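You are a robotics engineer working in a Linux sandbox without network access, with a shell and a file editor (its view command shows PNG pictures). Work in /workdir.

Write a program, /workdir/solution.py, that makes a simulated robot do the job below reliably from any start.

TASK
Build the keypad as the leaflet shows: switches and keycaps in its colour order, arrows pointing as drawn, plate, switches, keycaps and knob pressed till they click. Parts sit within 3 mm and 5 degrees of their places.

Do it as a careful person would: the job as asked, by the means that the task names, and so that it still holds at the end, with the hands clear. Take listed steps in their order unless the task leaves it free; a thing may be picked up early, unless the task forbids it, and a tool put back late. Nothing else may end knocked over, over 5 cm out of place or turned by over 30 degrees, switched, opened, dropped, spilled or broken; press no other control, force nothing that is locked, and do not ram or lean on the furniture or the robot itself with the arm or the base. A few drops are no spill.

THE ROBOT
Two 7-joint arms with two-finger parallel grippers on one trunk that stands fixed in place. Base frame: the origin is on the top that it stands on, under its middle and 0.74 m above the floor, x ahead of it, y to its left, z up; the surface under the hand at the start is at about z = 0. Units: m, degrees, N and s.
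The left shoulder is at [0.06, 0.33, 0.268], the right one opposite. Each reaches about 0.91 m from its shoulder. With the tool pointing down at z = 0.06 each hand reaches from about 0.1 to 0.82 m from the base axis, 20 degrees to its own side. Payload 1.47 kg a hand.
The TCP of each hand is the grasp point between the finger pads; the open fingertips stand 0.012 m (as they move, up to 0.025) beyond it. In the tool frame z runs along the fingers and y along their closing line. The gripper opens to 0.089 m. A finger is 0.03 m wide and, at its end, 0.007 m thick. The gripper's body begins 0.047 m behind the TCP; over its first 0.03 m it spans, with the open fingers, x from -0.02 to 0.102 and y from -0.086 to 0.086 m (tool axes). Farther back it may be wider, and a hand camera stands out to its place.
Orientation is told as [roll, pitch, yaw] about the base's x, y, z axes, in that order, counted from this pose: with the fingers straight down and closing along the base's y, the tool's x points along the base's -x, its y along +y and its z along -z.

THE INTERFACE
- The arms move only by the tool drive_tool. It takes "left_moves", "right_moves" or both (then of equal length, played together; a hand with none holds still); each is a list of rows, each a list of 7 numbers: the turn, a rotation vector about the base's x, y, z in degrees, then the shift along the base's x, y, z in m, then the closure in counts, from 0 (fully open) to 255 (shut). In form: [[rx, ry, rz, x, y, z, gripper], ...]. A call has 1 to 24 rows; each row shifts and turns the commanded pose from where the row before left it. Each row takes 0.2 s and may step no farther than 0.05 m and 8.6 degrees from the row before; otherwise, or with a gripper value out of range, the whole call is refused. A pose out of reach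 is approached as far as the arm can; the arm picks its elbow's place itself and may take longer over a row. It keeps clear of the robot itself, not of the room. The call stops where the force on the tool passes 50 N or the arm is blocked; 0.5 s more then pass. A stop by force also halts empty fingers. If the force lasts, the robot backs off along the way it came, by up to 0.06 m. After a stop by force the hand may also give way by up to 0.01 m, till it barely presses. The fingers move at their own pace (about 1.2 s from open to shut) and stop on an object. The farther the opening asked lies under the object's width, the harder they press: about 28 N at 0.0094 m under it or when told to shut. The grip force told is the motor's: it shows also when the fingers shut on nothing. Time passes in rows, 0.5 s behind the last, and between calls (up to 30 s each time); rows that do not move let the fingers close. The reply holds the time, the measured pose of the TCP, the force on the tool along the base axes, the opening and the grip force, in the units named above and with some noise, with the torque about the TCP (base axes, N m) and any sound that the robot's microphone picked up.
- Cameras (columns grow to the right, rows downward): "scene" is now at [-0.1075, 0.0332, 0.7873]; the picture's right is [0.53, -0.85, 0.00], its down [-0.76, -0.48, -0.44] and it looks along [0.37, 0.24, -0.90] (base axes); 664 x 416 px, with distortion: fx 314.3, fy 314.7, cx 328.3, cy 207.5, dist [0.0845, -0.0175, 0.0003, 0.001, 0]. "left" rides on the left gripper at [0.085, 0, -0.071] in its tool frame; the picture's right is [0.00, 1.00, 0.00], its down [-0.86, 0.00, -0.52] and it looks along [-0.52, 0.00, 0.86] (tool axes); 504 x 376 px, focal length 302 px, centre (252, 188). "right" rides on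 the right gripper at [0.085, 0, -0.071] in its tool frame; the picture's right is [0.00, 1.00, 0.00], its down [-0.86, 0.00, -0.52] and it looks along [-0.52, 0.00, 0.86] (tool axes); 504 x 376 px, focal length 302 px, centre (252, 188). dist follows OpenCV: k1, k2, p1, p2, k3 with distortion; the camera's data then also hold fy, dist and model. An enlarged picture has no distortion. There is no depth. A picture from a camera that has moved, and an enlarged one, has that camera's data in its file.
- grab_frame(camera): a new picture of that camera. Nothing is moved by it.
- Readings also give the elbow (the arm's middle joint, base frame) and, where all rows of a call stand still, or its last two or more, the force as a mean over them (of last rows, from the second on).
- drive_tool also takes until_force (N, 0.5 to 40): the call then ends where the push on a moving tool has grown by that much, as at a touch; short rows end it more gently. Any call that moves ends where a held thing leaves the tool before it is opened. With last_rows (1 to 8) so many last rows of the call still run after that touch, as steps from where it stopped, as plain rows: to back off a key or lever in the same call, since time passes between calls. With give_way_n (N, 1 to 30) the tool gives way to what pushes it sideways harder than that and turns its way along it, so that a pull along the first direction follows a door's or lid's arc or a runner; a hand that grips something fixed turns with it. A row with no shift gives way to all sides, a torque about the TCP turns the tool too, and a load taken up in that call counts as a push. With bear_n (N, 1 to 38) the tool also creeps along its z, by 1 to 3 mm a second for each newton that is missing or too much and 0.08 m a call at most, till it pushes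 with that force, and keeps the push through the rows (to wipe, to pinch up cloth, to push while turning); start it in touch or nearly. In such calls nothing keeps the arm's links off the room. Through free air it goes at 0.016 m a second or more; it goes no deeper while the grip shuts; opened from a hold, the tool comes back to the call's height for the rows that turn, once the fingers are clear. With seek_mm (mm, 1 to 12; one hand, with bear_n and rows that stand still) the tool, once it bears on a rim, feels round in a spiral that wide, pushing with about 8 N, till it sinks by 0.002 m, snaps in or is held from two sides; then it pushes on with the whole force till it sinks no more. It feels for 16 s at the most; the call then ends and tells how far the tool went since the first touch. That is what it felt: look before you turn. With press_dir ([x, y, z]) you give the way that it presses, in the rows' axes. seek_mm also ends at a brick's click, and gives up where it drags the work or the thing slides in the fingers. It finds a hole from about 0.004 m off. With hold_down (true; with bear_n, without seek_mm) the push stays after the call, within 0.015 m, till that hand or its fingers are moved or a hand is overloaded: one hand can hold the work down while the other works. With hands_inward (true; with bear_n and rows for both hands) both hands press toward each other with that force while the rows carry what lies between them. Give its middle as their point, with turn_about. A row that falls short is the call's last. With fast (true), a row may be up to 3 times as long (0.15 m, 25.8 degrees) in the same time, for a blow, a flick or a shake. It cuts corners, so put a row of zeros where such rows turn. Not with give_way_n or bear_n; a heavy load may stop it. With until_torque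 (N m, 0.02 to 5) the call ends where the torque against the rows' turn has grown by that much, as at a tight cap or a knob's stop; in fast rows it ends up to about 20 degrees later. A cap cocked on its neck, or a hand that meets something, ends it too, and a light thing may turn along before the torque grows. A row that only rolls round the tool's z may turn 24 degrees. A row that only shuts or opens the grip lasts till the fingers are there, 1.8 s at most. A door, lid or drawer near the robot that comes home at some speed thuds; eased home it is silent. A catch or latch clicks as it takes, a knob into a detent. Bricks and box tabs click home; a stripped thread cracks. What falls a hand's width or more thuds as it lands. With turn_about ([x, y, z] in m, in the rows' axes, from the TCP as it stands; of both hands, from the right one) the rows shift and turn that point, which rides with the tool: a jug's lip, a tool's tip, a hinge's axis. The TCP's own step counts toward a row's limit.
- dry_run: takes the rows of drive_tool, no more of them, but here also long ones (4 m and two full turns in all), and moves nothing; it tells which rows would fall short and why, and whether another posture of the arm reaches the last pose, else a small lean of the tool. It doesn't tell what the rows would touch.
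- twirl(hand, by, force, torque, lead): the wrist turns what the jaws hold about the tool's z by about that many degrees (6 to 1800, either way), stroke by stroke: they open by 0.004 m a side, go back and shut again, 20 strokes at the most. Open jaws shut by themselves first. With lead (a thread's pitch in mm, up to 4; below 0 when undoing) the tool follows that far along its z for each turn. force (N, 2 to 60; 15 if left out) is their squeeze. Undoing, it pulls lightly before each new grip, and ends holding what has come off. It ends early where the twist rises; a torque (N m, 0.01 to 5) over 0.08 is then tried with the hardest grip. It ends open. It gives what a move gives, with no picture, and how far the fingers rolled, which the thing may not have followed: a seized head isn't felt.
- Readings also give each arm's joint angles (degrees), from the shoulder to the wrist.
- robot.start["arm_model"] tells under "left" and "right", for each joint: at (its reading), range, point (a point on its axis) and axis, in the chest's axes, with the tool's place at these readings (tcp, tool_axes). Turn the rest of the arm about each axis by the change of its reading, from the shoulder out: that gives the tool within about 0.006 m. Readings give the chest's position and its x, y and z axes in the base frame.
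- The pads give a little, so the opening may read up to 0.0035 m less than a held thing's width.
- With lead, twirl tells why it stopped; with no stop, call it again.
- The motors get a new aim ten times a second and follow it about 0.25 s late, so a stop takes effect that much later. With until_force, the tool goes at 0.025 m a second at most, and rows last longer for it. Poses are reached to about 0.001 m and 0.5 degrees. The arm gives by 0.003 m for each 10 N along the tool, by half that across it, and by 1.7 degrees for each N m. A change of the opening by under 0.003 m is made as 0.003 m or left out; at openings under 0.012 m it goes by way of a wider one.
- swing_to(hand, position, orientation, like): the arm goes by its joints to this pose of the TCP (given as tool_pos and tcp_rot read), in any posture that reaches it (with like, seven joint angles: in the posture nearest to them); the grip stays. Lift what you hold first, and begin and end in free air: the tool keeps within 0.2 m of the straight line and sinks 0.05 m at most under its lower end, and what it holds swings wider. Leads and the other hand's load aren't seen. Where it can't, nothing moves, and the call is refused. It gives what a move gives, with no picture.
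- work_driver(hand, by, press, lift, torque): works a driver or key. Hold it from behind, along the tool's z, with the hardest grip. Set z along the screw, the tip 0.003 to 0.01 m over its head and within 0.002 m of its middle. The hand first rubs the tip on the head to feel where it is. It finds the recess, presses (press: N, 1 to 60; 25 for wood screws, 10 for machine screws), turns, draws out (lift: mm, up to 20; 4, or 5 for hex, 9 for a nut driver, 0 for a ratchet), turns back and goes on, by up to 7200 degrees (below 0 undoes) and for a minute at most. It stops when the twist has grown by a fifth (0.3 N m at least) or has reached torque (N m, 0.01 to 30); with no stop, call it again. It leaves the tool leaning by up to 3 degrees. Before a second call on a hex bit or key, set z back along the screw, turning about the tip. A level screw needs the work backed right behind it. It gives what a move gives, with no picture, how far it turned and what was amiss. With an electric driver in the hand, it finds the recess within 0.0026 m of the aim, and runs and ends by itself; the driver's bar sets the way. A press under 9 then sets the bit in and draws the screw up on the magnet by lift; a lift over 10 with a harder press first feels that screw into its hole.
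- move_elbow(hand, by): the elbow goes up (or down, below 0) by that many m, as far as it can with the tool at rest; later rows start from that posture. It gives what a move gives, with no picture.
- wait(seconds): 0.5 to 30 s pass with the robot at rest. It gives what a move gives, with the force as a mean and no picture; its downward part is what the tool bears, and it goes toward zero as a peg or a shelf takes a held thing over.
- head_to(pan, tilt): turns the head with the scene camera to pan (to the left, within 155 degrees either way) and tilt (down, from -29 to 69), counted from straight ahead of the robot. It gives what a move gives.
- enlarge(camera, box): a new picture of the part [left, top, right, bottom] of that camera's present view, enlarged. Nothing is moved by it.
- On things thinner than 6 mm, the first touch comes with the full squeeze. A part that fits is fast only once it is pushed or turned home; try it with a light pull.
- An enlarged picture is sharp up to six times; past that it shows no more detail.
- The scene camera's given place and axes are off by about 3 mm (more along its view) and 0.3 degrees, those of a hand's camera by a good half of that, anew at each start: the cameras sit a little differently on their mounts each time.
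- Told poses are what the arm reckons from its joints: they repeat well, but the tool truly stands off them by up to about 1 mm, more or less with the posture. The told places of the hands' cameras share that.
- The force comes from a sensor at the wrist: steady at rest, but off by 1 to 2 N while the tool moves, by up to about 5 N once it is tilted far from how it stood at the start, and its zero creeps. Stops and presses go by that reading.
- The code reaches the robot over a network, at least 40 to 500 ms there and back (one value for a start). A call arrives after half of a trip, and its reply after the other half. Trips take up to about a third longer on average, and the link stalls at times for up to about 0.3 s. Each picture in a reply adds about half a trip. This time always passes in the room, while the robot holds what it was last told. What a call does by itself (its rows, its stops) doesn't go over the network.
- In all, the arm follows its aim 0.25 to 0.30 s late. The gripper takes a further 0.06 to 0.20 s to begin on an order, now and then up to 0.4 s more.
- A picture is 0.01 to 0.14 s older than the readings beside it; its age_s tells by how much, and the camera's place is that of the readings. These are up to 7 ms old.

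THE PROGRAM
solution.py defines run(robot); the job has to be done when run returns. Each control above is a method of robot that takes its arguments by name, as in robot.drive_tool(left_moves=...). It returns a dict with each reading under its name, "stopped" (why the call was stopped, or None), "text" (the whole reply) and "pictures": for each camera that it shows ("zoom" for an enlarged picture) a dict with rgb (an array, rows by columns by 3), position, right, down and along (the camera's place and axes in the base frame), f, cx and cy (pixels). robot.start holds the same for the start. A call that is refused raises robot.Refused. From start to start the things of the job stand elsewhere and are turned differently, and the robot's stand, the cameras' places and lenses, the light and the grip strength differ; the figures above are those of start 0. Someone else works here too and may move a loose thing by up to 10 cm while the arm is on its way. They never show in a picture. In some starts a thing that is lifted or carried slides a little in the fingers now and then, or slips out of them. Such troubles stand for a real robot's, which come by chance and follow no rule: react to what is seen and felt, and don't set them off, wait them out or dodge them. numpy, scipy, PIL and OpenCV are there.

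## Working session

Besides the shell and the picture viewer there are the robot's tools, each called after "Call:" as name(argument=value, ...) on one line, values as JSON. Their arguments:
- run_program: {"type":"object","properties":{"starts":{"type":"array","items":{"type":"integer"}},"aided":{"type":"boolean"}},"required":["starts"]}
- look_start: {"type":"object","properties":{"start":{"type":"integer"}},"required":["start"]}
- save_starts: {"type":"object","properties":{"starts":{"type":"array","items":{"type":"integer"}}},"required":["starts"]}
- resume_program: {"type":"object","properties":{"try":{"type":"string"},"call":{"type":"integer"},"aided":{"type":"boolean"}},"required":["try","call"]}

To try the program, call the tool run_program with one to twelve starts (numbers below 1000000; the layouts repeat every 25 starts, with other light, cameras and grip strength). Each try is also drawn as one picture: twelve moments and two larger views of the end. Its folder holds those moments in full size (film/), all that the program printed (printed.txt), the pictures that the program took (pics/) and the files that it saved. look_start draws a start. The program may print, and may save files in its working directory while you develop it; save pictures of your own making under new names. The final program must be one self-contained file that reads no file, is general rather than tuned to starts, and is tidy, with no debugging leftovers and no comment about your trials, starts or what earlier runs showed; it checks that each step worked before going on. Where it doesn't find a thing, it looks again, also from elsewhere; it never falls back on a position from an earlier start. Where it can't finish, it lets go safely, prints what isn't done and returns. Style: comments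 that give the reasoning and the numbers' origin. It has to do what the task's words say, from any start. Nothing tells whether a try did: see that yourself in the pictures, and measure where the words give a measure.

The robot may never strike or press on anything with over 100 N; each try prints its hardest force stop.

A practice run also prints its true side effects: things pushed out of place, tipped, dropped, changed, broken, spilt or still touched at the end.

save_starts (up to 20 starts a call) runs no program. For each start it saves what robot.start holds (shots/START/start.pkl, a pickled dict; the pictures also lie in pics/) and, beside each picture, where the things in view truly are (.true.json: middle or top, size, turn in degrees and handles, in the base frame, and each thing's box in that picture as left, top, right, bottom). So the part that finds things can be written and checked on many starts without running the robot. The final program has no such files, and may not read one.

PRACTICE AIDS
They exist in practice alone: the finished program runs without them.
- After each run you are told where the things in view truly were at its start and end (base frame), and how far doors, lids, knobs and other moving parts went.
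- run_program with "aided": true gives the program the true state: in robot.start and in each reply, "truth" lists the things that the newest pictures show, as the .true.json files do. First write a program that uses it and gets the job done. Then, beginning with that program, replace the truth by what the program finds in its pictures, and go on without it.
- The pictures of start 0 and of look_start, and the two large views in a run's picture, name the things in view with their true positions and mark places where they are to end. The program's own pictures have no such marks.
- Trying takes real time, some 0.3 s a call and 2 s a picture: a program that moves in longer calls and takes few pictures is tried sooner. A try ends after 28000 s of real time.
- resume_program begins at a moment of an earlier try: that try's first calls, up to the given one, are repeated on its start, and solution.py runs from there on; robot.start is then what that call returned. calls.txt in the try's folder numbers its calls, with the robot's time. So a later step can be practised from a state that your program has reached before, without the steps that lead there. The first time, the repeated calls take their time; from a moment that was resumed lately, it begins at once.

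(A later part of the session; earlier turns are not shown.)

```bash
cd /workdir && ls && wc -l src/*.py ex/harness.py && cat mk.sh && cat src/a_head.py src/b_geom.py src/c_parts.py
```

```text
__pycache__
bd.pkl
cal1.py
cal2.py
cal3.py
cal4.py
cal5.py
cal6.py
cal7.py
cal8.py
dev.py
ex
fing.pkl
good_026_dev.py
kv.py
kv2.py
lg.sh
mk.sh
mont.py
pics
runs
sheet.py
shots
show.py
solution.py
src
start0
t1.py
t10.py
t2.py
t3.py
t4.py
t5.py
t6.py
t7.py
t8.py
t9.py
v
v.png
   11 src/a_head.py
  216 src/b_geom.py
   90 src/c_parts.py
   70 src/d_fit.py
  211 src/e_hand.py
  201 src/f_sight.py
  160 src/g_room.py
  626 src/h_job.py
   98 ex/harness.py
 1683 total
#!/bin/bash
cd /workdir
if [ "$1" = final ]; then cat src/[a-y]*.py > solution.py; else cat src/[a-y]*.py ex/harness.py $1 > solution.py; fi
python3 -m py_compile solution.py && wc -l solution.py
import math
import re
from collections import namedtuple
from itertools import chain, islice, product, zip_longest

import cv2
import numpy as np
from scipy import ndimage
from scipy.spatial.transform import Rotation

MM = 0.001


# ---------------------------------------------------------------------------
# Rigid poses (4 x 4 matrices) and pictures
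# ---------------------------------------------------------------------------

def pose(position=(0, 0, 0), rotation=None):
    T = np.eye(4)
    T[:3, 3] = position
    if rotation is not None:
        T[:3, :3] = rotation
    return T


def turn(vector):
    """Rotation matrix of a rotation vector in degrees."""
    return cv2.Rodrigues(np.radians(np.asarray(vector, float)))[0]


def flat(x, y, z, yaw):
    return pose((x, y, z), turn((0, 0, yaw)))


def inverse(T):
    return pose(-T[:3, :3].T @ T[:3, 3], T[:3, :3].T)


def apply(T, points):
    return np.asarray(points, float) @ T[:3, :3].T + T[:3, 3]


def yaw_of(T):
    return math.degrees(math.atan2(T[1, 0] - T[0, 1], T[0, 0] + T[1, 1]))


def tilt_of(T):
    """Angle between the z axis of T and the vertical, up or down."""
    return math.degrees(math.acos(min(1.0, abs(T[2, 2]))))


def rotation_between(A, B):
    """Rotation vector (degrees, outer frame) that takes the axes of A to those of B."""
    return Rotation.from_matrix(B[:3, :3] @ A[:3, :3].T).as_rotvec(degrees=True)


def is_near(A, B, millimetres, degrees, any_yaw=False):
    angles = rotation_between(A, B)[:2 if any_yaw else 3]
    return np.linalg.norm(A[:3, 3] - B[:3, 3]) < millimetres * MM and np.linalg.norm(angles) < degrees


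def wrap(angle, period=360.0):
    return (angle + period / 2) % period - period / 2


def camera_pose(picture):
    axes = np.array([picture["right"], picture["down"], picture["along"]], float).T
    u, _, vt = np.linalg.svd(axes)
    return pose(picture["position"], u @ vt)


class View:
    """A picture without distortion and the pose of its camera."""

    def __init__(self, picture, camera=None):
        self.rgb = np.ascontiguousarray(picture["rgb"])
        self.T = camera_pose(picture) if camera is None else camera
        self.eye = self.T[:3, 3]
        self.f = float(picture["f"])
        # The principal point is told from the picture's corner, array indices count from a pixel's middle.
        self.centre = np.array([picture["cx"], picture["cy"]], float) - 0.5
        self.size = np.array(self.rgb.shape[1::-1])
        self.blockers = []
        self._smooth = {}

    def project(self, points):
        d = (np.asarray(points, float) - self.eye) @ self.T[:3, :3]
        return d[..., :2] / np.maximum(d[..., 2:], 1e-4) * self.f + self.centre

    def rays(self, pixels):
        xy = (np.asarray(pixels, float) - self.centre) / self.f
        return np.concatenate([xy, np.ones_like(xy[..., :1])], -1) @ self.T[:3, :3].T

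    def on_plane(self, pixels, z):
        d = self.rays(pixels)
        return self.eye + d * (z - self.eye[2]) / np.minimum(d[..., 2:], -1e-4)

    def scale(self, point):
        """Pixels per metre at a point."""
        return self.f / max(1e-3, (np.asarray(point) - self.eye) @ self.T[:3, 2])

    def inside(self, pixels, margin=0):
        return np.all((pixels >= margin) & (pixels <= self.size - 1 - margin), -1)

    def reduced(self, factor):
        """The same view with a whole number of pixels merged into one."""
        width, height = self.size // factor
        rgb = cv2.resize(self.rgb[:height * factor, :width * factor], (width, height), interpolation=cv2.INTER_AREA)
        cx, cy = (self.centre + 0.5) / factor
        view = View(dict(rgb=rgb, f=self.f / factor, cx=cx, cy=cy), self.T)
        view.blockers = self.blockers
        return view

    def colours(self, points):
        """The colours at which points (rows x columns x 3) appear, and which of them are in plain sight."""
        pixels = self.project(points).astype(np.float32)
        clear = np.ones(self.rgb.shape[:2], np.uint8)
        for solid, _ in self.blockers:
            cv2.fillConvexPoly(clear, cv2.convexHull(self.project(solid.corners).astype(np.int32)), 0)
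        clear = cv2.erode(clear, np.ones((5, 5), np.uint8))
        return cv2.remap(self.smooth(0.7), pixels, None, cv2.INTER_LINEAR), cv2.remap(clear, pixels, None, cv2.INTER_NEAREST) > 0

    def smooth(self, sigma):
        if sigma not in self._smooth:
            self._smooth[sigma] = cv2.GaussianBlur(self.rgb.astype(np.float32), (0, 0), sigma)
        return self._smooth[sigma]


# ---------------------------------------------------------------------------
# Shapes: convex solids that hide things, and edges that are looked for
# ---------------------------------------------------------------------------

def rect(width, depth, z, x=0.0, y=0.0):
    """Corners (anticlockwise, m) of a level rectangle given in mm."""
    return np.array([[x + i * width / 2, y + j * depth / 2, z] for i, j in ((1, -1), (1, 1), (-1, 1), (-1, -1))]) * MM


def ring(diameter, z, x=0.0, y=0.0, sides=24):
    a = np.arange(sides) * 2 * np.pi / sides
    return np.stack([x + diameter / 2 * np.cos(a), y + diameter / 2 * np.sin(a), np.full(sides, z)], 1) * MM


class Solid:
    """The convex body between two like polygons."""

    def __init__(self, low, high):
        self.low, self.high = low, high
        self.corners = np.vstack([low, high])
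        sides = np.cross(np.roll(low, -1, 0) - low, high - low)
        top = np.cross(high[1] - high[0], high[2] - high[1])
        normals = np.vstack([sides, top, -top])
        self.normals = normals / np.linalg.norm(normals, axis=1, keepdims=True)
        self.offsets = np.sum(self.normals * np.vstack([low, high[0], low[0]]), 1)

    def moved(self, T):
        return Solid(apply(T, self.low), apply(T, self.high))

    def hides(self, eye, points, margin=0.0):
        """Which points lie behind the solid, grown by margin, as seen from eye."""
        room = self.offsets + margin - self.normals @ eye
        speed = (points - eye) @ self.normals.T
        t = room / np.where(np.abs(speed) < 1e-12, 1e-12, speed)
        enter = np.where(speed < 0, t, -np.inf).max(1)
        leave = np.where(speed >= 0, t, np.inf).min(1)
        return (enter < leave) & (enter < 1) & (leave > 0)


class Shape:
    """A part as solids and edges. An edge with a side is expected brighter (+1) or darker (-1) on its left."""

    def __init__(self):
        self.solids, self.rounds, self.edges = [], [], []

    def line(self, a, b, weight=1.0, side=0):
        self.edges.append(np.r_[a, b, weight, side])
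        return self

    def loop(self, corners, weight=1.0, side=0):
        for a, b in zip(corners, np.roll(corners, -1, 0)):
            self.line(a, b, weight, side)
        return self

    def body(self, low, high, foot=1.0, top=1.0, upright=1.0):
        """Add a solid; the three weights tell how far its lower, upper and upright edges are trusted."""
        solid = Solid(low, high)
        self.solids.append(solid)
        if foot:
            self.loop(low, foot)
        if top:
            self.loop(high, top)
        if upright and len(low) > 8:
            self.rounds.append((solid, upright))
        elif upright:
            for a, b in zip(low, high):
                self.line(a, b, upright)
        return self

    def add(self, other, T, weight=1.0):
        """Mount another shape at pose T; with weight 0 it only hides things."""
        self.solids += [s.moved(T) for s in other.solids]
        if weight:
            self.rounds += [(s.moved(T), w * weight) for s, w in other.rounds]
            self.edges += [np.r_[apply(T, e[:3]), apply(T, e[3:6]), e[6] * weight, e[7]] for e in other.edges]
        return self

    def corners(self):
        return np.vstack([s.corners for s in self.solids])

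    def samples(self, eye, spacing):
        """Points on the edges that can be seen from eye, with their directions, weights and sides."""
        edges = list(self.edges)
        for solid, weight in self.rounds:
            front = solid.normals[:-2] @ eye > solid.offsets[:-2]
            edges += [np.r_[solid.low[i], solid.high[i], weight, 0] for i in np.flatnonzero(front != np.roll(front, 1))]
        edges = np.array(edges)
        along = edges[:, 3:6] - edges[:, :3]
        length = np.linalg.norm(along, axis=1)
        count = np.maximum(1, np.round(length / spacing)).astype(int)
        index = np.repeat(np.arange(len(edges)), count)
        share = (np.arange(len(index)) - np.repeat(np.cumsum(count) - count, count) + 0.5) / count[index]
        points = edges[index, :3] + along[index] * share[:, None]
        seen = np.ones(len(points), bool)
        for solid in self.solids:
            seen &= ~solid.hides(eye, points, -0.02 * MM)
        index = index[seen]
        weight = edges[index, 6] * np.minimum(1, length[index] / count[index] / spacing)
        return points[seen], along[index] / length[index, None], weight, edges[index, 7]


# ---------------------------------------------------------------------------
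# The parts of the kit. Sizes are in mm as measured in close views; each part's
# origin is the middle of its underside, and x runs along the row to the knob.
# ---------------------------------------------------------------------------

KEY_X = (-45.0, -26.0, -7.0, 12.0)
KNOB_X = 40.0
PIN_X = 60.5
CASE_TOP = 15.0


def case_shape():
    shape = Shape().body(rect(132.2, 50, 1.2), rect(132.2, 50, 10.4), foot=0.5, top=0.3, upright=0.3)
    shape.body(rect(129.6, 49.7, 10.4), rect(129.6, 49.7, CASE_TOP), foot=0, upright=0.3)
    shape.loop(rect(113.4, 33.5, CASE_TOP), 1, -1)
    for x in (-PIN_X, PIN_X):
        shape.body(ring(3.9, CASE_TOP, x), ring(3.9, 18.6, x), top=0)
        shape.body(ring(3.9, 18.6, x), ring(1.9, 20.3, x), foot=0)
    return shape


def board_shape():
    shape = Shape().body(rect(110, 30, 0), rect(110, 30, 1.6), foot=0.5, upright=0)
    for x in KEY_X:
        shape.body(rect(10.8, 5.7, 1.6, x), rect(10.8, 5.7, 3.5, x), upright=0)
    shape.body(rect(12, 12, 1.6, KNOB_X), rect(12, 12, 3.5, KNOB_X), foot=0, upright=0)
    shape.body(ring(9, 3.5, KNOB_X), ring(9, 10, KNOB_X))
    shape.body(ring(6, 10, KNOB_X), ring(6, 19, KNOB_X))
    return shape.body(ring(6, 19, KNOB_X), ring(2.7, 20.5, KNOB_X), foot=0)


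def plate_shape():
    shape = Shape().body(rect(130, 50.1, 0), rect(130, 50.1, 5), foot=0.5)
    for x in KEY_X:
        shape.loop(rect(14.07, 14.07, 5, x), 1, -1)
    for x, diameter in ((KNOB_X, 10.2), (-PIN_X, 4.3), (PIN_X, 4.3)):
        shape.loop(ring(diameter, 5, x), 1, -1)
    return shape


def switch_shape():
    shape = Shape().body(rect(12.2, 12.2, 0), rect(13.8, 13.8, 1.2), foot=0.5, top=0, upright=0)
    shape.body(rect(13.8, 13.8, 1.2), rect(13.8, 13.8, 5), top=0)
    shape.body(rect(15.5, 15.5, 5), rect(15.5, 15.5, 6), top=0)
    shape.body(rect(14.5, 14.5, 6), rect(13.8, 13.8, 11.55), foot=0)
    shape.body(rect(4.04, 4.04, 11.55), rect(4.04, 4.04, 14.1), top=0.3)
    return shape.body(rect(4.04, 4.04, 14.1), rect(2.65, 2.65, 15.1), foot=0)


def cap_shape(arrow):
    """A keycap with a white arrow at that angle from its x axis, or with a white square if arrow is None."""
    shape = Shape().body(rect(17.95, 17.95, 0), rect(18.15, 18.15, 3.4), top=0.5)
    shape.body(rect(18.15, 18.15, 3.4), rect(14.8, 14.8, 11), foot=0)
    shape.loop(rect(6.4, 6.4, 0), 1, 1)  # the socket, seen from below
    if arrow is None:
        return shape.loop(rect(6.4, 6.4, 11.25), 1.5, 1)
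    triangle = np.array([[3.74, 0, 11.25], [-3.68, 4.32, 11.25], [-3.68, -4.32, 11.25]]) * MM
    return shape.loop(triangle @ turn((0, 0, arrow)).T, 1.5, 1)


def knob_shape():
    """A twelve-sided skirt, with flats across x and y, under a round top."""
    shape = Shape().body(*(ring(20, z, sides=12) @ turn((0, 0, 15)).T for z in (0, 10)), top=0)
    shape.loop(ring(7, 0), 2)  # the bore, seen from below
    shape.body(ring(19.3, 10), ring(19.3, 14.7), foot=0, top=0)
    return shape.body(ring(19.3, 14.7), ring(18.8, 15.1), foot=0.3, upright=0)


class Part:
    """A piece of the kit. It looks the same after a turn by symmetry degrees; T is its pose once it has been seen."""

    def __init__(self, name, kind, colour, shape, symmetry, x=0.0):
        self.name, self.kind, self.colour, self.shape, self.symmetry, self.x = name, kind, colour, shape, symmetry, x
        self.size = np.ptp(shape.corners(), axis=0)
        self.middle = np.array([0, 0, self.size[2] / 2])
        self.small = self.size[0] < 0.03
        self.T = None


def kit():
    """The parts in the order of the leaflet's steps; colours and arrows are listed from the label's end to the knob's."""
    parts = [Part("case", "case", "slate", case_shape(), 180), Part("board", "board", "board", board_shape(), 360),
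             Part("plate", "plate", "white", plate_shape(), 360)]
    for x, colour in zip(KEY_X, ("red", "blue", "brown", "yellow")):
        parts.append(Part(colour + " switch", "switch", colour, switch_shape(), 90, x))
    for x, colour, arrow in zip(KEY_X, ("green", "orange", "purple", "teal"), (0, None, -90, 90)):
        parts.append(Part(colour + " keycap", "cap", colour, cap_shape(arrow), 90 if arrow is None else 360, x))
    return parts + [Part("knob", "knob", "gold", knob_shape(), 30, KNOB_X)]
```

```bash
cd /workdir && cat src/d_fit.py src/e_hand.py
```

```text
# ---------------------------------------------------------------------------
# Fitting a shape to the edges in a picture
# ---------------------------------------------------------------------------

def find_edges(view, shape, T, reach, spacing):
    """For points on the shape's visible edges: the nearest clear colour step across them, within reach pixels."""
    scale = view.scale(T[:3, 3])
    points, along, weight, side = shape.samples(apply(inverse(T), view.eye), spacing / scale)
    points, along = apply(T, points), along @ T[:3, :3].T
    pixels = view.project(points)
    keep = view.inside(pixels, 3)
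    for solid, margin in view.blockers:
        keep &= ~solid.hides(view.eye, points, margin)
    points, along, weight, side, pixels = points[keep], along[keep], weight[keep], side[keep], pixels[keep]
    if len(points) < 8:
        return None
    tangent = view.project(points + along * 1e-4) - pixels
    tangent /= np.linalg.norm(tangent, axis=1, keepdims=True) + 1e-12
    normal = np.stack([tangent[:, 1], -tangent[:, 0]], 1)
    # Profiles across the edge, averaged along it against the grain.
    across = np.arange(-reach - 2, reach + 3, dtype=np.float32)
    image = view.smooth(1.0 if reach <= 6 else 1.6)
    profile = 0
    for shift in (-0.3 * spacing, 0, 0.3 * spacing):
        grid = ((pixels + shift * tangent)[:, None] + across[None, :, None] * normal[:, None]).astype(np.float32)
        profile = profile + cv2.remap(image, grid, None, cv2.INTER_LINEAR, borderMode=cv2.BORDER_REPLICATE) / 3
    slope = (profile[:, 2:] - profile[:, :-2]) / 2
    # Relative to the square root of the brightness, so that edges within dark parts count as well.
    strength = np.linalg.norm(slope, axis=2)
    strength[side[:, None] * slope.sum(2) < 0] = 0
    contrast = strength / np.sqrt(profile[:, 1:-1].mean(2) + 10)
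    middle = strength[:, 1:-1]
    peak = (middle >= strength[:, :-2]) & (middle > strength[:, 2:])
    merit = peak * np.tanh(contrast[:, 1:-1] / 0.45) * np.exp(-0.5 * (across[2:-2] / (0.8 * reach)) ** 2)
    best = merit.argmax(1)
    row = np.arange(len(best))
    a, b, c = (strength[row, best + k] for k in range(3))
    offset = best - reach + 0.5 * (a - c) / np.minimum(a - 2 * b + c, -1e-6) * peak[row, best]
    trust = peak[row, best] * np.clip(contrast[row, best + 1] / 0.25 - 0.3, 0, 1)
    return points, pixels, normal, offset, weight, trust


def fit(view, shape, T, firm, reaches=(12, 8, 5, 3, 3), prior=None):
    """Move pose T till the shape's edges lie on the picture's.

    firm holds six tolerances (mm along its x, y, z, degrees about them) that tie the result to the prior
    (T itself if left out). Returns the pose and the share of the edges that were found in their places.
    """
    prior = T if prior is None else prior
    axes = np.kron(np.eye(2), prior[:3, :3])
    spring = axes @ np.diag(np.r_[np.multiply(firm[:3], MM), np.radians(firm[3:])] ** -2) @ axes.T
    for reach in reaches:
        found = find_edges(view, shape, T, reach, 7)
        if found is None:
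            return T, 0.0
        points, pixels, normal, offset, weight, trust = found
        d = (points - view.eye) @ view.T[:3, :3]
        gradient = np.c_[normal, -np.sum(normal * d[:, :2], 1) / d[:, 2]] * (view.f / d[:, 2:]) @ view.T[:3, :3].T
        J = np.c_[gradient, np.cross(points - T[:3, 3], gradient)]
        drift = np.r_[prior[:3, 3] - T[:3, 3], np.radians(rotation_between(T, prior))]
        step = np.zeros(6)
        for width in (reach, 0.6 * reach, 0.4 * reach, 0.3 * reach):
            # Neighbouring points share their errors, so each counts as if it were 1.5 pixels uncertain.
            w = weight * trust / (1 + ((offset - J @ step) / width) ** 2) ** 2 / 1.5 ** 2
            step = np.linalg.solve(J.T @ (J * w[:, None]) + spring, J.T @ (w * offset) + spring @ drift)
        T = pose(T[:3, 3] + step[:3], turn(np.degrees(step[3:])) @ T[:3, :3])
    hit = trust * np.exp(-0.5 * ((offset - J @ step) / 1.2) ** 2)
    return T, float(np.sum(weight * hit) / np.sum(weight))


# ---------------------------------------------------------------------------
# One arm with its gripper and camera
# ---------------------------------------------------------------------------

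DOWN = np.diag([-1.0, 1.0, -1.0])  # the tool's axes at roll = pitch = yaw = 0
FULL_OPENING = 0.0888
PICTURE = np.array([504, 376])
WRIST = pose((0, 0, -0.247))  # where the last joints meet, in the tool frame


def tool_pose(x, y, z, yaw, lean=0.0):
    """A tool that points down; a positive lean tips it about the closing line so that the camera's side rises."""
    return pose((x, y, z), turn((0, 0, yaw)) @ turn((0, lean, 0)) @ DOWN)


def raised(T, height):
    return pose((0, 0, height)) @ T


def tip_reach(opening):
    """How far the fingertips stand beyond the TCP: they swing on links 55 mm long, from 12 mm open to 24 mm shut."""
    return math.sqrt(0.055 ** 2 - (0.0355 - (FULL_OPENING - opening) / 2) ** 2) - 0.030


def finger_marks():
    """Edges of the fully open fingers in the tool frame (mm), with the side on which the brighter table lies."""
    shape = Shape()
    for hand in (1, -1):
        for a, b, side in (((-10, 44.4, 11), (10, 44.4, 11), 1), ((15, 52.14, -4), (15, 52.14, 7), -1),
                           ((14.95, 46.6, 11.2), (14.95, 50.6, 11.2), 1), ((-14.28, 44.4, -8), (-14.28, 44.4, 5), 1)):
            shape.line(np.multiply(a, (MM, hand * MM, MM)), np.multiply(b, (MM, hand * MM, MM)), 1, side * hand)
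    return shape


def row_between(A, B):
    return np.r_[rotation_between(A, B), B[:3, 3] - A[:3, 3]]


def stepped(T, row):
    return pose(T[:3, 3] + row[3:], turn(row[:3]) @ T[:3, :3])


class Hand:
    """T is the measured pose of the tool, aim the commanded one, which rows are counted from."""

    def __init__(self, robot, name):
        self.robot, self.name = robot, name
        self.base = np.array(robot.start["arm_model"][name]["point"][0][:2])
        self.counts = 0
        self.snaps = 0
        self.read(robot.start)
        self.aim = self.T
        picture = robot.start["pictures"][name]
        self.focal = float(picture["f"])
        self.mount = self.told_mount = inverse(self.T) @ camera_pose(picture)

    def read(self, reply):
        angles = reply[self.name + "_tcp_rot"]
        self.T = pose(reply[self.name + "_tool_pos"], Rotation.from_euler("xyz", angles, True).as_matrix() @ DOWN)
        self.opening = reply[self.name + "_opening"]
        self.joints = reply[self.name + "_joint angles"]
        self.force = np.array(reply[self.name + "_wrist_force"])
        self.snaps += len(re.findall("snap|click", reply.get("heard") or ""))

    def drive(self, rows, loaded=False, **options):
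        """Play rows and tell whether all were reached; loaded says that the arm is meant to be bent by a push."""
        for first in range(0, len(rows), 24):
            chunk = rows[first:first + 24]
            moves = [[*map(float, row), self.counts] for row in chunk]
            reply = self.robot.drive_tool(**{self.name + "_moves": moves}, **options)
            self.read(reply)
            if reply["stopped"] or any("out of reach" in key for key in reply):
                self.aim = self.T
                return False
            for row in chunk:
                self.aim = stepped(self.aim, row)
            if not loaded:
                # Each stop scatters by 0.3 mm about the aim, so the aim is known best as a running mean.
                error = row_between(self.aim, self.T)
                astray = np.linalg.norm(error[3:]) > 2 * MM or np.linalg.norm(error[:3]) > 1.5
                self.aim = self.T if astray else stepped(self.aim, 0.3 * error)
        return True

    def move(self, *poses, step=0.012, **options):
        """Go through poses on straight lines, in rows of at most step metres and 8 degrees; tell whether it got there."""
        for _ in range(3):
            rows = []
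            for A, B in zip((self.aim, *poses), poses):
                row = row_between(A, B)
                count = max(1, math.ceil(np.linalg.norm(row[:3]) / 8), math.ceil(np.linalg.norm(row[3:]) / step))
                rows += [row / count] * count
            if not self.drive(rows, **options):
                return False
            if is_near(self.aim, poses[-1], 1.5, 1.5):
                return True
            # Next to a joint's end the arm can stay behind without saying so.
            poses = poses[-1:]
        return False

    def lower(self, T, force):
        """Go slowly to T; True if something was touched on the way."""
        return not self.move(T, step=2.5 * MM, until_force=force)

    def seek(self):
        """Bear lightly on a rim and feel round for the hole."""
        self.drive([np.zeros(6)] * 2, bear_n=8, seek_mm=3)
        self.aim = self.T

    def rise(self, height):
        return self.move(raised(self.aim, height))

    def set_opening(self, opening):
        self.counts = round(255 * (1 - opening / FULL_OPENING))

    def grip(self, opening):
        self.set_opening(opening)
        self.drive([np.zeros(6)])

    def can_follow(self, poses):
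        """Ask the robot whether the arm gets through these poses without meeting a joint's end or itself."""
        if len(poses) > 24:
            poses = [poses[round(i)] for i in np.linspace(0, len(poses) - 3, 22)] + poses[-2:]
        moves = [[*map(float, row_between(A, B)), self.counts] for A, B in zip((self.aim, *poses), poses)]
        try:
            reply = self.robot.dry_run(**{self.name + "_moves": moves})
        except self.robot.Refused:
            return False
        return not any("would fall short" in key for key in reply)

    def polar(self, T):
        """Radius, bearing and height of tool poses about the arm's own axis, and the tool's yaw less that bearing."""
        x, y = T[..., 0, 3] - self.base[0], T[..., 1, 3] - self.base[1]
        bearing = np.degrees(np.arctan2(y, x))
        yaw = np.degrees(np.arctan2(-T[..., 1, 0] - T[..., 0, 1], T[..., 1, 1] - T[..., 0, 0]))
        return np.stack([np.hypot(x, y), bearing, T[..., 2, 3], (yaw - bearing) % 360], -1)

    def arc(self, A, B):
        """Poses from A to B round the arm's own axis, so that the last joint never passes its end."""
        ends = self.polar(np.array([A, B]))
        tilts = [rotation_between(pose(rotation=DOWN), flat(0, 0, 0, -e[1] - e[3]) @ T) for e, T in zip(ends, (A, B))]
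        radius, bearing, height, twist = ends[1] - ends[0]
        length = np.linalg.norm([radius, math.radians(bearing) * ends[:, 0].max(), height])
        angle = np.linalg.norm([bearing + twist, *(tilts[1] - tilts[0])])
        count = math.ceil(max(length / 0.03, angle / 7.5, abs(twist) / 12, 1e-3))
        poses = []
        for share in np.arange(1, count + 1) / count:
            radius, bearing, height, twist = ends[0] + share * (ends[1] - ends[0])
            place = flat(*self.base, height, bearing) @ flat(radius, 0, 0, twist)
            poses.append(place @ pose(rotation=turn(tilts[0] + share * (tilts[1] - tilts[0])) @ DOWN))
        return poses

    def reaches(self, poses):
        """A quick first test: the last joint is 22 degrees or more from its end, and the wrist within the arm's range."""
        wrist = self.polar(poses @ WRIST)
        twists = np.abs(np.stack([wrist[..., 3], self.polar(poses)[..., 3]]) - 180).max(0)
        return (twists < 158) & (wrist[..., 0] > 0.183) & (wrist[..., 0] < 0.68)

    def upright_elbow(self):
        """The elbow drifts sideways over many moves and uses up the last joint's range; put it back on top."""
        _, bearing, _, twist = self.polar(self.T @ WRIST)
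        like = [-bearing, self.joints[1], 0, self.joints[3], 0, self.joints[5], twist - 180]
        angles = Rotation.from_matrix(self.T[:3, :3] @ DOWN).as_euler("xyz", True)
        try:
            self.read(self.robot.swing_to(hand=self.name, position=self.T[:3, 3].tolist(), orientation=angles.tolist(),
                                          like=[float(angle) for angle in like]))
        except self.robot.Refused:
            return
        self.aim = self.T

    def fingers(self, T, opening):
        """The fingers as solids with a margin, for telling what they hide."""
        tip, gap = tip_reach(opening) / MM + 0.5, opening / MM / 2
        solids = []
        for side in (1, -1):
            solids.append(Solid(rect(30, 13, tip - 45, 0, side * (gap + 6.5)), rect(30, 8, tip, 0, side * (gap + 4))))
            solids.append(Solid(rect(24, 40, tip - 75, 0, side * (gap + 23)), rect(24, 16, tip - 28, 0, side * (gap + 11))))
        return [(solid.moved(T), 0.3 * MM) for solid in solids]

    def picture(self, box=None):
        if box is None:
            picture = self.robot.grab_frame(camera=self.name)["pictures"][self.name]
        else:
            picture = self.robot.enlarge(camera=self.name, box=[round(float(v)) for v in box])["pictures"]["zoom"]
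        # The picture tells the pose to more places than the readings do.
        self.T = camera_pose(picture) @ inverse(self.told_mount)
        view = View(picture, self.T @ self.mount)
        view.blockers = self.fingers(self.T, self.opening)
        return view

    def pixels(self, T, points):
        """Where points would lie in the plain picture with the tool at T."""
        d = apply(inverse(T @ self.mount), points)
        return d[..., :2] / np.maximum(d[..., 2:], 1e-3) * self.focal + PICTURE / 2

    def look(self, points, margin=1.3):
        """A picture enlarged round the points, by six times at most."""
        pixels = np.clip(self.pixels(self.T, points), 0, PICTURE)
        low, high = pixels.min(0), pixels.max(0)
        half = PICTURE / 2 * np.clip(np.max((high - low) / PICTURE) * margin, 1 / 6, 1)
        middle = np.clip((low + high) / 2, half, PICTURE - half)
        return self.picture((*(middle - half), *(middle + half)))

    def calibrate(self):
        """Find how the camera sits on its mount from the open fingers; returns how well they were seen."""
        view = self.picture((72, 110, 432, 376))
        view.blockers = []
        seen, quality = fit(view, finger_marks(), self.T, (4, 4, 4, 0.02, 0.02, 0.02), (14, 10, 6, 4, 3))
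        self.mount = inverse(seen) @ self.T @ self.mount
        return quality
```

```bash
cd /workdir && cat src/f_sight.py src/g_room.py
```

```text
# ---------------------------------------------------------------------------
# Finding things by colour on a grid over the table, and telling them by shape
# ---------------------------------------------------------------------------

CELL = 1.5 * MM
GRID = np.stack(np.meshgrid(np.arange(-0.06, 0.66, CELL), np.arange(-0.3, 0.64, CELL), indexing="ij"), -1)
TABLE = np.array([1.13, 1.0, 0.79])  # the table top's colour when the plate and the holders are neutral grey

# Ranges of hue, chroma and brightness (the table has 1). Glare adds white, which changes neither hue nor chroma.
COLOURS = {
    "table": ((20, 60), (0.13, 0.48), (0.45, 1.7)),
    "grey": (None, (-1, 0.13), (0.65, 9)),
    "white": (None, (-1, 0.15), (1.2, 9)),
    "slate": ((-180, -110), (0.02, 0.27), (0.1, 0.75)),
    "board": ((128, 182), (0.09, 9), (0, 9)),
    "red": ((-14, 9), (0.25, 9), (0, 9)),
    "blue": ((-152, -120), (0.23, 9), (0, 9)),
    "brown": ((7, 29), (0.06, 0.42), (0.1, 0.72)),
    "yellow": ((38, 60), (0.45, 9), (0, 9)),
    "green": ((90, 150), (0.09, 9), (0, 9)),
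    "orange": ((9, 30), (0.4, 9), (0, 9)),
    "purple": ((-117, -60), (0.08, 9), (0, 9)),
    "teal": ((162, 198), (0.13, 9), (0, 9)),
    "label": ((5, 30), (0.5, 9), (0, 9)),
    "gold": ((32, 60), (0.43, 9), (0, 9)),
}


def likeness(rgb, colour):
    """From 0 to 1: how well white-balanced pixels match one of the colours."""
    if colour == "not table":
        return 1 - likeness(rgb, "table")
    a, b = rgb[..., 0] - (rgb[..., 1] + rgb[..., 2]) / 2, 0.866 * (rgb[..., 1] - rgb[..., 2])
    hues, chromas, brightnesses = COLOURS[colour]
    tests = [(np.hypot(a, b), chromas, 0.06), (rgb.mean(-1), brightnesses, 0.15)]
    if hues:
        tests.append((np.mean(hues) + wrap(np.degrees(np.arctan2(b, a)) - np.mean(hues)), hues, 8))
    return np.prod([np.clip(np.minimum(v - low, high - v) / soft + 0.5, 0, 1) for v, (low, high), soft in tests], 0)


def cell_of(points):
    index = np.rint((np.asarray(points)[..., :2] - GRID[0, 0]) / CELL).astype(int)
    return tuple(np.moveaxis(np.clip(index, 0, np.array(GRID.shape[:2]) - 1), -1, 0))


def disc(radius):
    return cv2.getStructuringElement(cv2.MORPH_ELLIPSE, (2 * round(radius / CELL) + 1,) * 2)


def patches(mask, width):
    """What is left of a mask where a square of that width fits into it."""
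    return ndimage.maximum_filter(ndimage.minimum_filter(mask, round(width / CELL) | 1), round(width / CELL) | 1)


class Overview:
    """Several views from above, white-balanced on the table top and redrawn on the grid."""

    def __init__(self, views):
        self.views, self.balance = views, []
        middle = (np.abs(GRID - (0.26, 0.15)) < (0.14, 0.25)).all(-1)
        for view in views:
            rgb, seen = view.colours(np.dstack([GRID, np.zeros(GRID.shape[:2])]))
            warmth = (rgb[..., 0] - rgb[..., 2]) / (rgb.sum(-1) + 3)
            table = rgb[seen & middle & (warmth > 0.03) & (warmth < 0.2)]
            self.balance.append(np.float32(TABLE / np.median(table if len(table) else rgb[seen], 0)))
        self.gains = np.median(self.balance, 0)
        self.top = self.layers(np.zeros(GRID.shape[:2]))
        self.seen = np.any([seen for _, seen in self.top], 0)
        self.bare = self.best("table") > 0.5
        self.leaflets = self.find_leaflets()

    def layers(self, heights):
        """For each view: the colours at those heights over the grid, and which cells it shows."""
        drawn = [view.colours(np.dstack([GRID, heights])) for view in self.views]
        return [(rgb * gains, seen) for (rgb, seen), gains in zip(drawn, self.balance)]

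    def best(self, colour):
        """A cell has a colour if any view shows it so: in the others something may stand in the way."""
        return np.max([likeness(rgb, colour) * seen for rgb, seen in self.top], 0)

    def find_leaflets(self):
        """Heights of the leaflets, which stand at the back and lean away by 30 degrees from a long straight foot."""
        foot = np.zeros(GRID.shape[:2], bool)
        for rgb, seen in self.top:
            # Paper has half as much blue again as the table top, in any light.
            blue = np.where(seen, ndimage.uniform_filter(rgb[..., 2], 3), np.nan)
            foot |= (np.roll(blue, -4, 0) > np.maximum(0.7, 1.25 * np.roll(blue, 4, 0))) & np.roll(self.bare, 4, 0)
        foot &= np.abs(GRID[..., 0] - 0.47) < 0.11
        heights = np.zeros(GRID.shape[:2], np.float32)
        for _ in range(2):
            row = ndimage.uniform_filter1d(foot.sum(1).astype(float), 7).argmax()
            along = ndimage.maximum_filter1d(patches(foot[row - 3:row + 4].any(0), 0.012), 15)
            along = patches(along, 0.05)
            # A centimetre of margin covers a leaflet that stands 3 degrees askew.
            face = np.clip((GRID[..., 0] - GRID[row, 0, 0] + 0.01) * math.tan(math.radians(60)), 0, 0.27)
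            heights = np.maximum(heights, face * along)
            # The next job's leaflet stands to the right of this one.
            foot[:, max(0, along.argmax() - 20):] = False
        return heights

    def candidates(self, part, colour, layers, count):
        """Places and yaws where a patch of the part's size has that colour and the surroundings have not."""
        like = np.sum([likeness(rgb, colour) * seen for rgb, seen in layers], 0)
        like = np.float32(like / np.maximum(np.sum([seen for _, seen in layers], 0), 1) * (self.leaflets < 0.01))
        reach = round((np.hypot(*part.size[:2]) / 2 + 0.008) / CELL)
        offsets = np.stack(np.meshgrid(*[np.arange(-reach, reach + 1) * CELL] * 2, indexing="ij"), -1)
        yaws = np.arange(0, 180, 180 if part.small else 6)
        scores = []
        for yaw in yaws:
            outside = np.max(np.abs(offsets @ turn((0, 0, yaw))[:2, :2]) - part.size[:2] / 2, -1)
            inner, outer = outside < -MM, (outside > 3 * MM) & (outside < 8 * MM)
            scores.append(cv2.filter2D(like, -1, inner / inner.sum() - outer / outer.sum()))
        score, found = np.max(scores, 0), []
        while len(found) < count and score.max() > 0.12:
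            cell = np.unravel_index(score.argmax(), score.shape)
            found.append(flat(*GRID[cell], 0, yaws[np.argmax([s[cell] for s in scores])]))
            score[np.linalg.norm(GRID - GRID[cell], axis=-1) < part.size[1]] = 0
        return found


def search(view, shape, guesses, firm, prior=None):
    """The best fit that starts from one of the guesses; all are tried roughly on a coarse picture first."""
    def merit(found):
        # Most things lie flat, and a tilt gives the fit more freedom to cling to the wrong edges.
        return found[1] - 0.002 * min(tilt_of(found[0]), 25)

    coarse = view.reduced(max(1, round(view.scale(guesses[0][:3, 3]) * MM / 3.2)))
    fits = sorted((fit(coarse, shape, T, firm, (12, 8, 5), prior) for T in guesses), key=merit)
    fits = [fit(coarse, shape, T, firm, (6, 4, 3), prior)[0] for T, _ in fits[-8 - len(fits) // 25:]]
    return max((fit(view, shape, T, firm, (6, 4, 3), prior) for T in fits), key=merit)


def shifted(T, distance):
    """T, and T moved sideways in six directions."""
    return [T] + [pose(distance * turn((0, 0, angle))[0]) @ T for angle in range(0, 360, 60)]


def turned(part, T, rotation):
    """Pose T after a turn (rotation vector in the part's own axes) about the part's middle."""
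    return T @ pose(part.middle, turn(rotation)) @ pose(-part.middle)


def slid(view, part, T, direction, distance):
    """Pose T moved along the line of sight, which the picture tells least well, by distance in that direction."""
    sight = apply(T, part.middle) - view.eye
    return pose(sight * distance / (sight @ direction)) @ T


def colour_around(view, part, gains, middle, radius):
    """Points on a level disc, and how well each shows the part's colour."""
    offsets = np.stack(np.meshgrid(*[np.linspace(-radius, radius, 25)] * 2, 0), -1)[:, :, 0]
    rgb, seen = view.colours(middle + offsets)
    seen &= np.linalg.norm(offsets, axis=-1) < radius
    return (middle + offsets)[seen], likeness(rgb[seen] * gains, part.colour)


def centred(view, part, gains, middle):
    """The middle of the patch of a small part's colour that is next to the given point."""
    for _ in range(5):
        points, like = colour_around(view, part, gains, middle, 0.75 * part.size[0])
        if like.sum() > 10:
            middle = like @ points / like.sum()
    return middle


def has_colour(view, part, gains, T):
    """Whether a good share of what a small part would cover at T has its colour."""
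    _, like = colour_around(view, part, gains, apply(T, part.middle), 0.45 * part.size[0])
    return len(like) > 0 and like.mean() > 0.25


def recognise(view, part, place, last=None):
    """The pose and the quality of the part's best fit with its middle near place, however it lies; last is a hint."""
    def at(places, tilts, azimuths, spins):
        return [T @ pose(rotation=turn(tilt * turn((0, 0, azimuth))[0]) @ turn((0, 0, azimuth + spin))) @ pose(-part.middle)
                for T, tilt, azimuth, spin in product(places, tilts, azimuths, spins)]

    # Each stage is tried if the fit so far is under its first number, and wins if it is better by the second.
    if part.small:
        spins = range(0, min(part.symmetry, 90), 15)
        stages = [(0.88, 0, at(shifted(place, 2.5 * MM), [0], [0], spins), (10, 10, 2, 1.5, 1.5, 20)),
                  (0.85, 0.03, at([place], [20], range(0, 360, 45), spins), (10, 10, 2.5, 8, 8, 20)),
                  (0.8, 0.05, at([place], (45, 70, 97, 122, 148, 175), range(0, 360, 20), spins[::3]), (4, 4, 4, 15, 15, 15))]
    else:
        spins = range(0, part.symmetry, 180)
        stages = [(0.75, 0, at(shifted(place, 2.5 * MM) + shifted(place, 6 * MM)[1:], [0], [0], spins), (10, 10, 6, 1.5, 1.5, 20)),
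                  (0.85, 0.03, at([place], (8, 20), (0, 180), spins) + at([place], (8, 20), (90, 270), np.subtract(spins, 90)),
                   (10, 10, 6, 8, 8, 20))]
    found = (place, 0.0) if last is None else search(view, part.shape, shifted(last, 2.5 * MM), (8, 8, 3, 5, 5, 8))
    for enough, margin, guesses, firm in stages:
        if found[1] < enough:
            other = search(view, part.shape, guesses, firm)
            found = other if other[1] >= found[1] + margin else found
    # The outline doesn't tell where a keycap's arrow points, nor which way up the knob is: the arrow and the bore do.
    rotations = {"cap": [(0, 0, yaw) for yaw in range(0, 360, 90)], "knob": [(0, 0, 0), (180, 0, 0)]}.get(part.kind)
    if rotations:
        fits = [fit(view, part.shape, turned(part, found[0], rotation), (3, 3, 2, 3, 3, 3), (8, 5, 3, 3)) for rotation in rotations]
        found = max(fits, key=lambda other: other[1] - 0.03 * other[0][2, 2])
    return found


# ---------------------------------------------------------------------------
# Room for the hand: a map of heights, and the ways to take hold of a part
# ---------------------------------------------------------------------------

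HOLDER_TOP = 6 * MM
PLATE_TOP = 21 * MM


def stamp(heights, shape, T):
    """Raise the map to the top of each of the shape's solids."""
    for solid in shape.solids:
        corners = apply(T, solid.corners)
        cover = np.zeros(heights.shape, np.uint8)
        cv2.fillConvexPoly(cover, cv2.convexHull(np.int32(np.stack(cell_of(corners)[::-1], 1))), 1)
        np.maximum(heights, corners[:, 2].max(), out=heights, where=cover > 0)


def fixed_heights(overview, parts, base):
    """Heights of the holders, on which parts may lie, and of all that is no part of the kit."""
    near = np.zeros(GRID.shape[:2], np.float32)
    for part in parts:
        stamp(near, part.shape, part.T)
    near = cv2.dilate(near, disc(0.009)) > 0
    grey = overview.best("grey") > 0.5
    # What is broad and isn't the table top is a holder. Anything else, like the tray, is at most 3 cm high.
    covered = ~overview.bare & overview.seen
    holders = np.float32(HOLDER_TOP * patches(covered & (grey | ~near | ~patches(~grey & covered, 0.04)), 0.04))
    heights = holders.copy()
    heights[patches(covered & ~grey & ~near, 0.014)] = 0.03
    for centre, radius, top in ((base, 0.064, 0.02), (base, 0.048, 0.2), ((0, 0), 0.055, 0.2)):
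        heights[np.linalg.norm(GRID - centre, axis=-1) < radius] = top
    return holders, np.maximum(heights, overview.leaflets).astype(np.float32)


def hand_points(closed, opened):
    """Points on the hand in the tool frame, with the fingers anywhere between two openings."""
    tip, points = tip_reach(closed) / MM, []
    for back in (0, 7, 14, 21, 28, 35, 45, 55):
        outer = opened / MM / 2 + np.interp(back, (0, 20, 35, 55), (8, 11, 20, 42))
        across = np.linspace(closed / MM / 2, outer, 4) if back == 0 else (outer,) if back < 30 else (outer, outer - 12, 0)
        points += [(x, side * y, tip - back) for x in np.linspace(-15, 15, 6) for y in across for side in (1, -1)]
    points += [(x, y, z) for x in (60, 85, 106) for y in (-26, 0, 26) for z in (-44, -110)]
    return np.vstack([np.array(points) * MM] + [ring(100, z, sides=12) for z in (-70, -140, -220, -300)])


def part_points(part):
    """Points on the underside of a part."""
    x, y = (np.linspace(-size / 2, size / 2, round(size / 0.008) + 1) for size in part.size[:2])
    return np.stack(np.meshgrid(x, y, [0.0]), -1).reshape(-1, 3)


class Obstacles:
    """The fixed things and some parts, widened by a narrow and by a wide margin."""

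    def __init__(self, fixed, parts):
        self.heights = fixed.copy()
        for part in parts:
            stamp(self.heights, part.shape, part.T)
        self.widened = {wide: cv2.dilate(self.heights, disc(4.5 * MM if wide else 1.5 * MM)) for wide in (False, True)}

    def clear(self, poses, points, wide=False):
        """For each pose: whether all points stay a millimetre above everything."""
        placed = points @ np.swapaxes(poses[..., :3, :3], -1, -2) + poses[..., None, :3, 3]
        return np.all(placed[..., 2] > self.widened[wide][cell_of(placed)] + MM, -1)


# width: between the gripped faces. seat: height of its underside in the built keypad. entry: the height at which it
# first meets the keypad on its way down. fine: (x, height) of the fingertips with which it can be built in; the
# fingers are 30 wide and the keys 19 apart, so they stand off toward the end of the row that is still empty.
# faces: (x, width, length, lower and upper end) of where it can be held for merely moving it. All in mm.
Kind = namedtuple("Kind", "width seat entry fine faces")
KINDS = {
    "case": Kind(50, 0, 0, (), [(x, 50, 28, 1.2, 15) for x in (0, -25, 25, -48, 48)]),
    "board": Kind(9, 11.7, 15, ((32, 5),), ((40, 9, 0, 3.5, 10), (40, 6, 0, 10, 19))),
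    "plate": Kind(50, 16, 32, [(x, z) for z in (-1.5, 1.3) for x in (0, -20, 20)], [(x, 50, 28, 0, 5) for x in (0, -25, 25)]),
    "switch": Kind(14.5, 16, 21, ((5, 6.3), (5, 7.3)), ((0, 14.5, 13, 1.2, 11.6),)),
    "cap": Kind(18.2, 27.6, 31.2, ((6.5, 1.3), (6.5, 4), (6.5, 7.1)), ((0, 18.2, 15, 0, 11.2),)),
    "knob": Kind(20, 23, 32, ((0, 3), (0, 7.3), (7, 3), (7, 7.3)), ((0, 20, 0, 0, 15),)),
}
LEANS = (-29, 45)  # with the fingertips on the table: beyond these the camera or the wrist comes down on things

# tool: its pose in the part's frame. askew: how far the closing fingers will turn the part. width and opening in m.
Grasp = namedtuple("Grasp", "tool askew width opening fine cost")


def seat_of(part):
    return pose((part.x * MM, 0, KINDS[part.kind].seat * MM))


def assembly(parts):
    """The shape of the case with these parts in it. The plate covers the board and most of the case."""
    covered = any(part.kind == "plate" for part in parts)
    shape = Shape().add(case_shape(), np.eye(4), 0.2 if covered else 1)
    for part in parts:
        shape.add(part.shape, seat_of(part), {"board": 0 if covered else 0.5, "plate": 1}.get(part.kind, 0.5))
    return shape


def gripping(x, height, yaw, width):
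    """The pose in a part's frame of the upright tool with its fingertips at that x and height (mm)."""
    return tool_pose(x * MM, 0, height * MM + tip_reach(width * MM), yaw)


def opening_for(part, width, askew=0):
    """Leaves 4 mm on each side of a small part and 5.5 mm on a long one, whose ends are known less well."""
    return round(width * (math.cos(math.radians(askew)) + abs(math.sin(math.radians(askew)))) + (8 if part.small else 11)) * MM


def fine_grasps(part):
    """Upright grasps that close across the row, with the camera at either end."""
    kind = KINDS[part.kind]
    return [Grasp(gripping(x, height, yaw, kind.width), 0, kind.width * MM, opening_for(part, kind.width), True, 0.7 * rank)
            for rank, (x, height) in enumerate(kind.fine) for yaw in (0, 180)]


def rough_grasps(part):
    """All grasps that hold the part, as it lies, well enough to carry it and to set it down more upright."""
    grasps = []
    for x, width, length, low, high in KINDS[part.kind].faces:
        middle = np.array([x, 0, (low + high) / 2])
        face = np.stack(np.meshgrid(np.linspace(-0.5, 0.5, 5) * length, [0], np.linspace(-0.45, 0.45, 10) * (high - low)), -1).reshape(-1, 3)
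        askews = (0, -15, 15, -28, 28) if part.small and length else (0,)
        for yaw in range(0, 360, 15 if not length else 90 if part.small else 180):
            up = part.T[2, :3] @ turn((0, 0, yaw))
            if abs(up[1]) > 0.55:
                continue
            for slant in (0, -10, 10, -19, 19, -27, 27, 36, 45):
                lean = wrap(math.degrees(math.atan2(up[0], up[2])) + slant)
                if abs(lean) > 30 and not part.small:
                    continue
                axes = tool_pose(0, 0, 0, 0, lean)[:3, :3]
                # Set down, the part is still tilted by what the hand can't make up.
                rest = np.clip(lean, *LEANS)
                resting = tool_pose(0, 0, 0, 0, rest)[:3, :3] @ axes.T
                foot = (face @ resting.T)[:, 2].min() - 1.2
                for offset, depth in product((0, -6, 6, -11, 11), np.arange(-6, 9, 1.5)):
                    tips = axes @ (offset, 0, depth)
                    corners = tips + np.outer((-15, 15), axes[:, 0])
                    # The pads are 28 wide and end 1.5 mm before the tips. The board's wider parts begin below each face.
                    local = (face - tips) @ axes
                    share = np.mean((np.abs(local[:, 0]) < 14) & (local[:, 2] < -1.5))
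                    if share < 0.22 or (part.kind == "board" and corners[:, 2].min() < (low - high) / 2 + 0.6):
                        continue
                    fall = max(0, foot - (corners @ resting.T)[:, 2].min())
                    cost = 6 + 1 / share + abs(slant) / 15 + abs(offset) / 15 + abs(x) / 30 * bool(length)
                    cost += abs(lean - rest) / 4 + fall / 2
                    tool = pose(middle * MM, turn((0, 0, yaw))) @ pose(tips * MM, axes) @ pose((0, 0, -tip_reach(width * MM)))
                    grasps += [Grasp(tool, askew, width * MM, opening_for(part, width, askew), False, cost + abs(askew) / 9)
                               for askew in askews]
    return grasps


def stances(part, T, grasp):
    """The poses that the part at T may be said to have in the grasp: turned by its symmetry, or by the closing fingers."""
    if grasp.fine:
        return [T @ flat(0, 0, 0, yaw) for yaw in range(0, 360, part.symmetry)]
    middle = apply(T, part.middle)
    return [flat(*middle, grasp.askew) @ pose(-middle) @ T]
```

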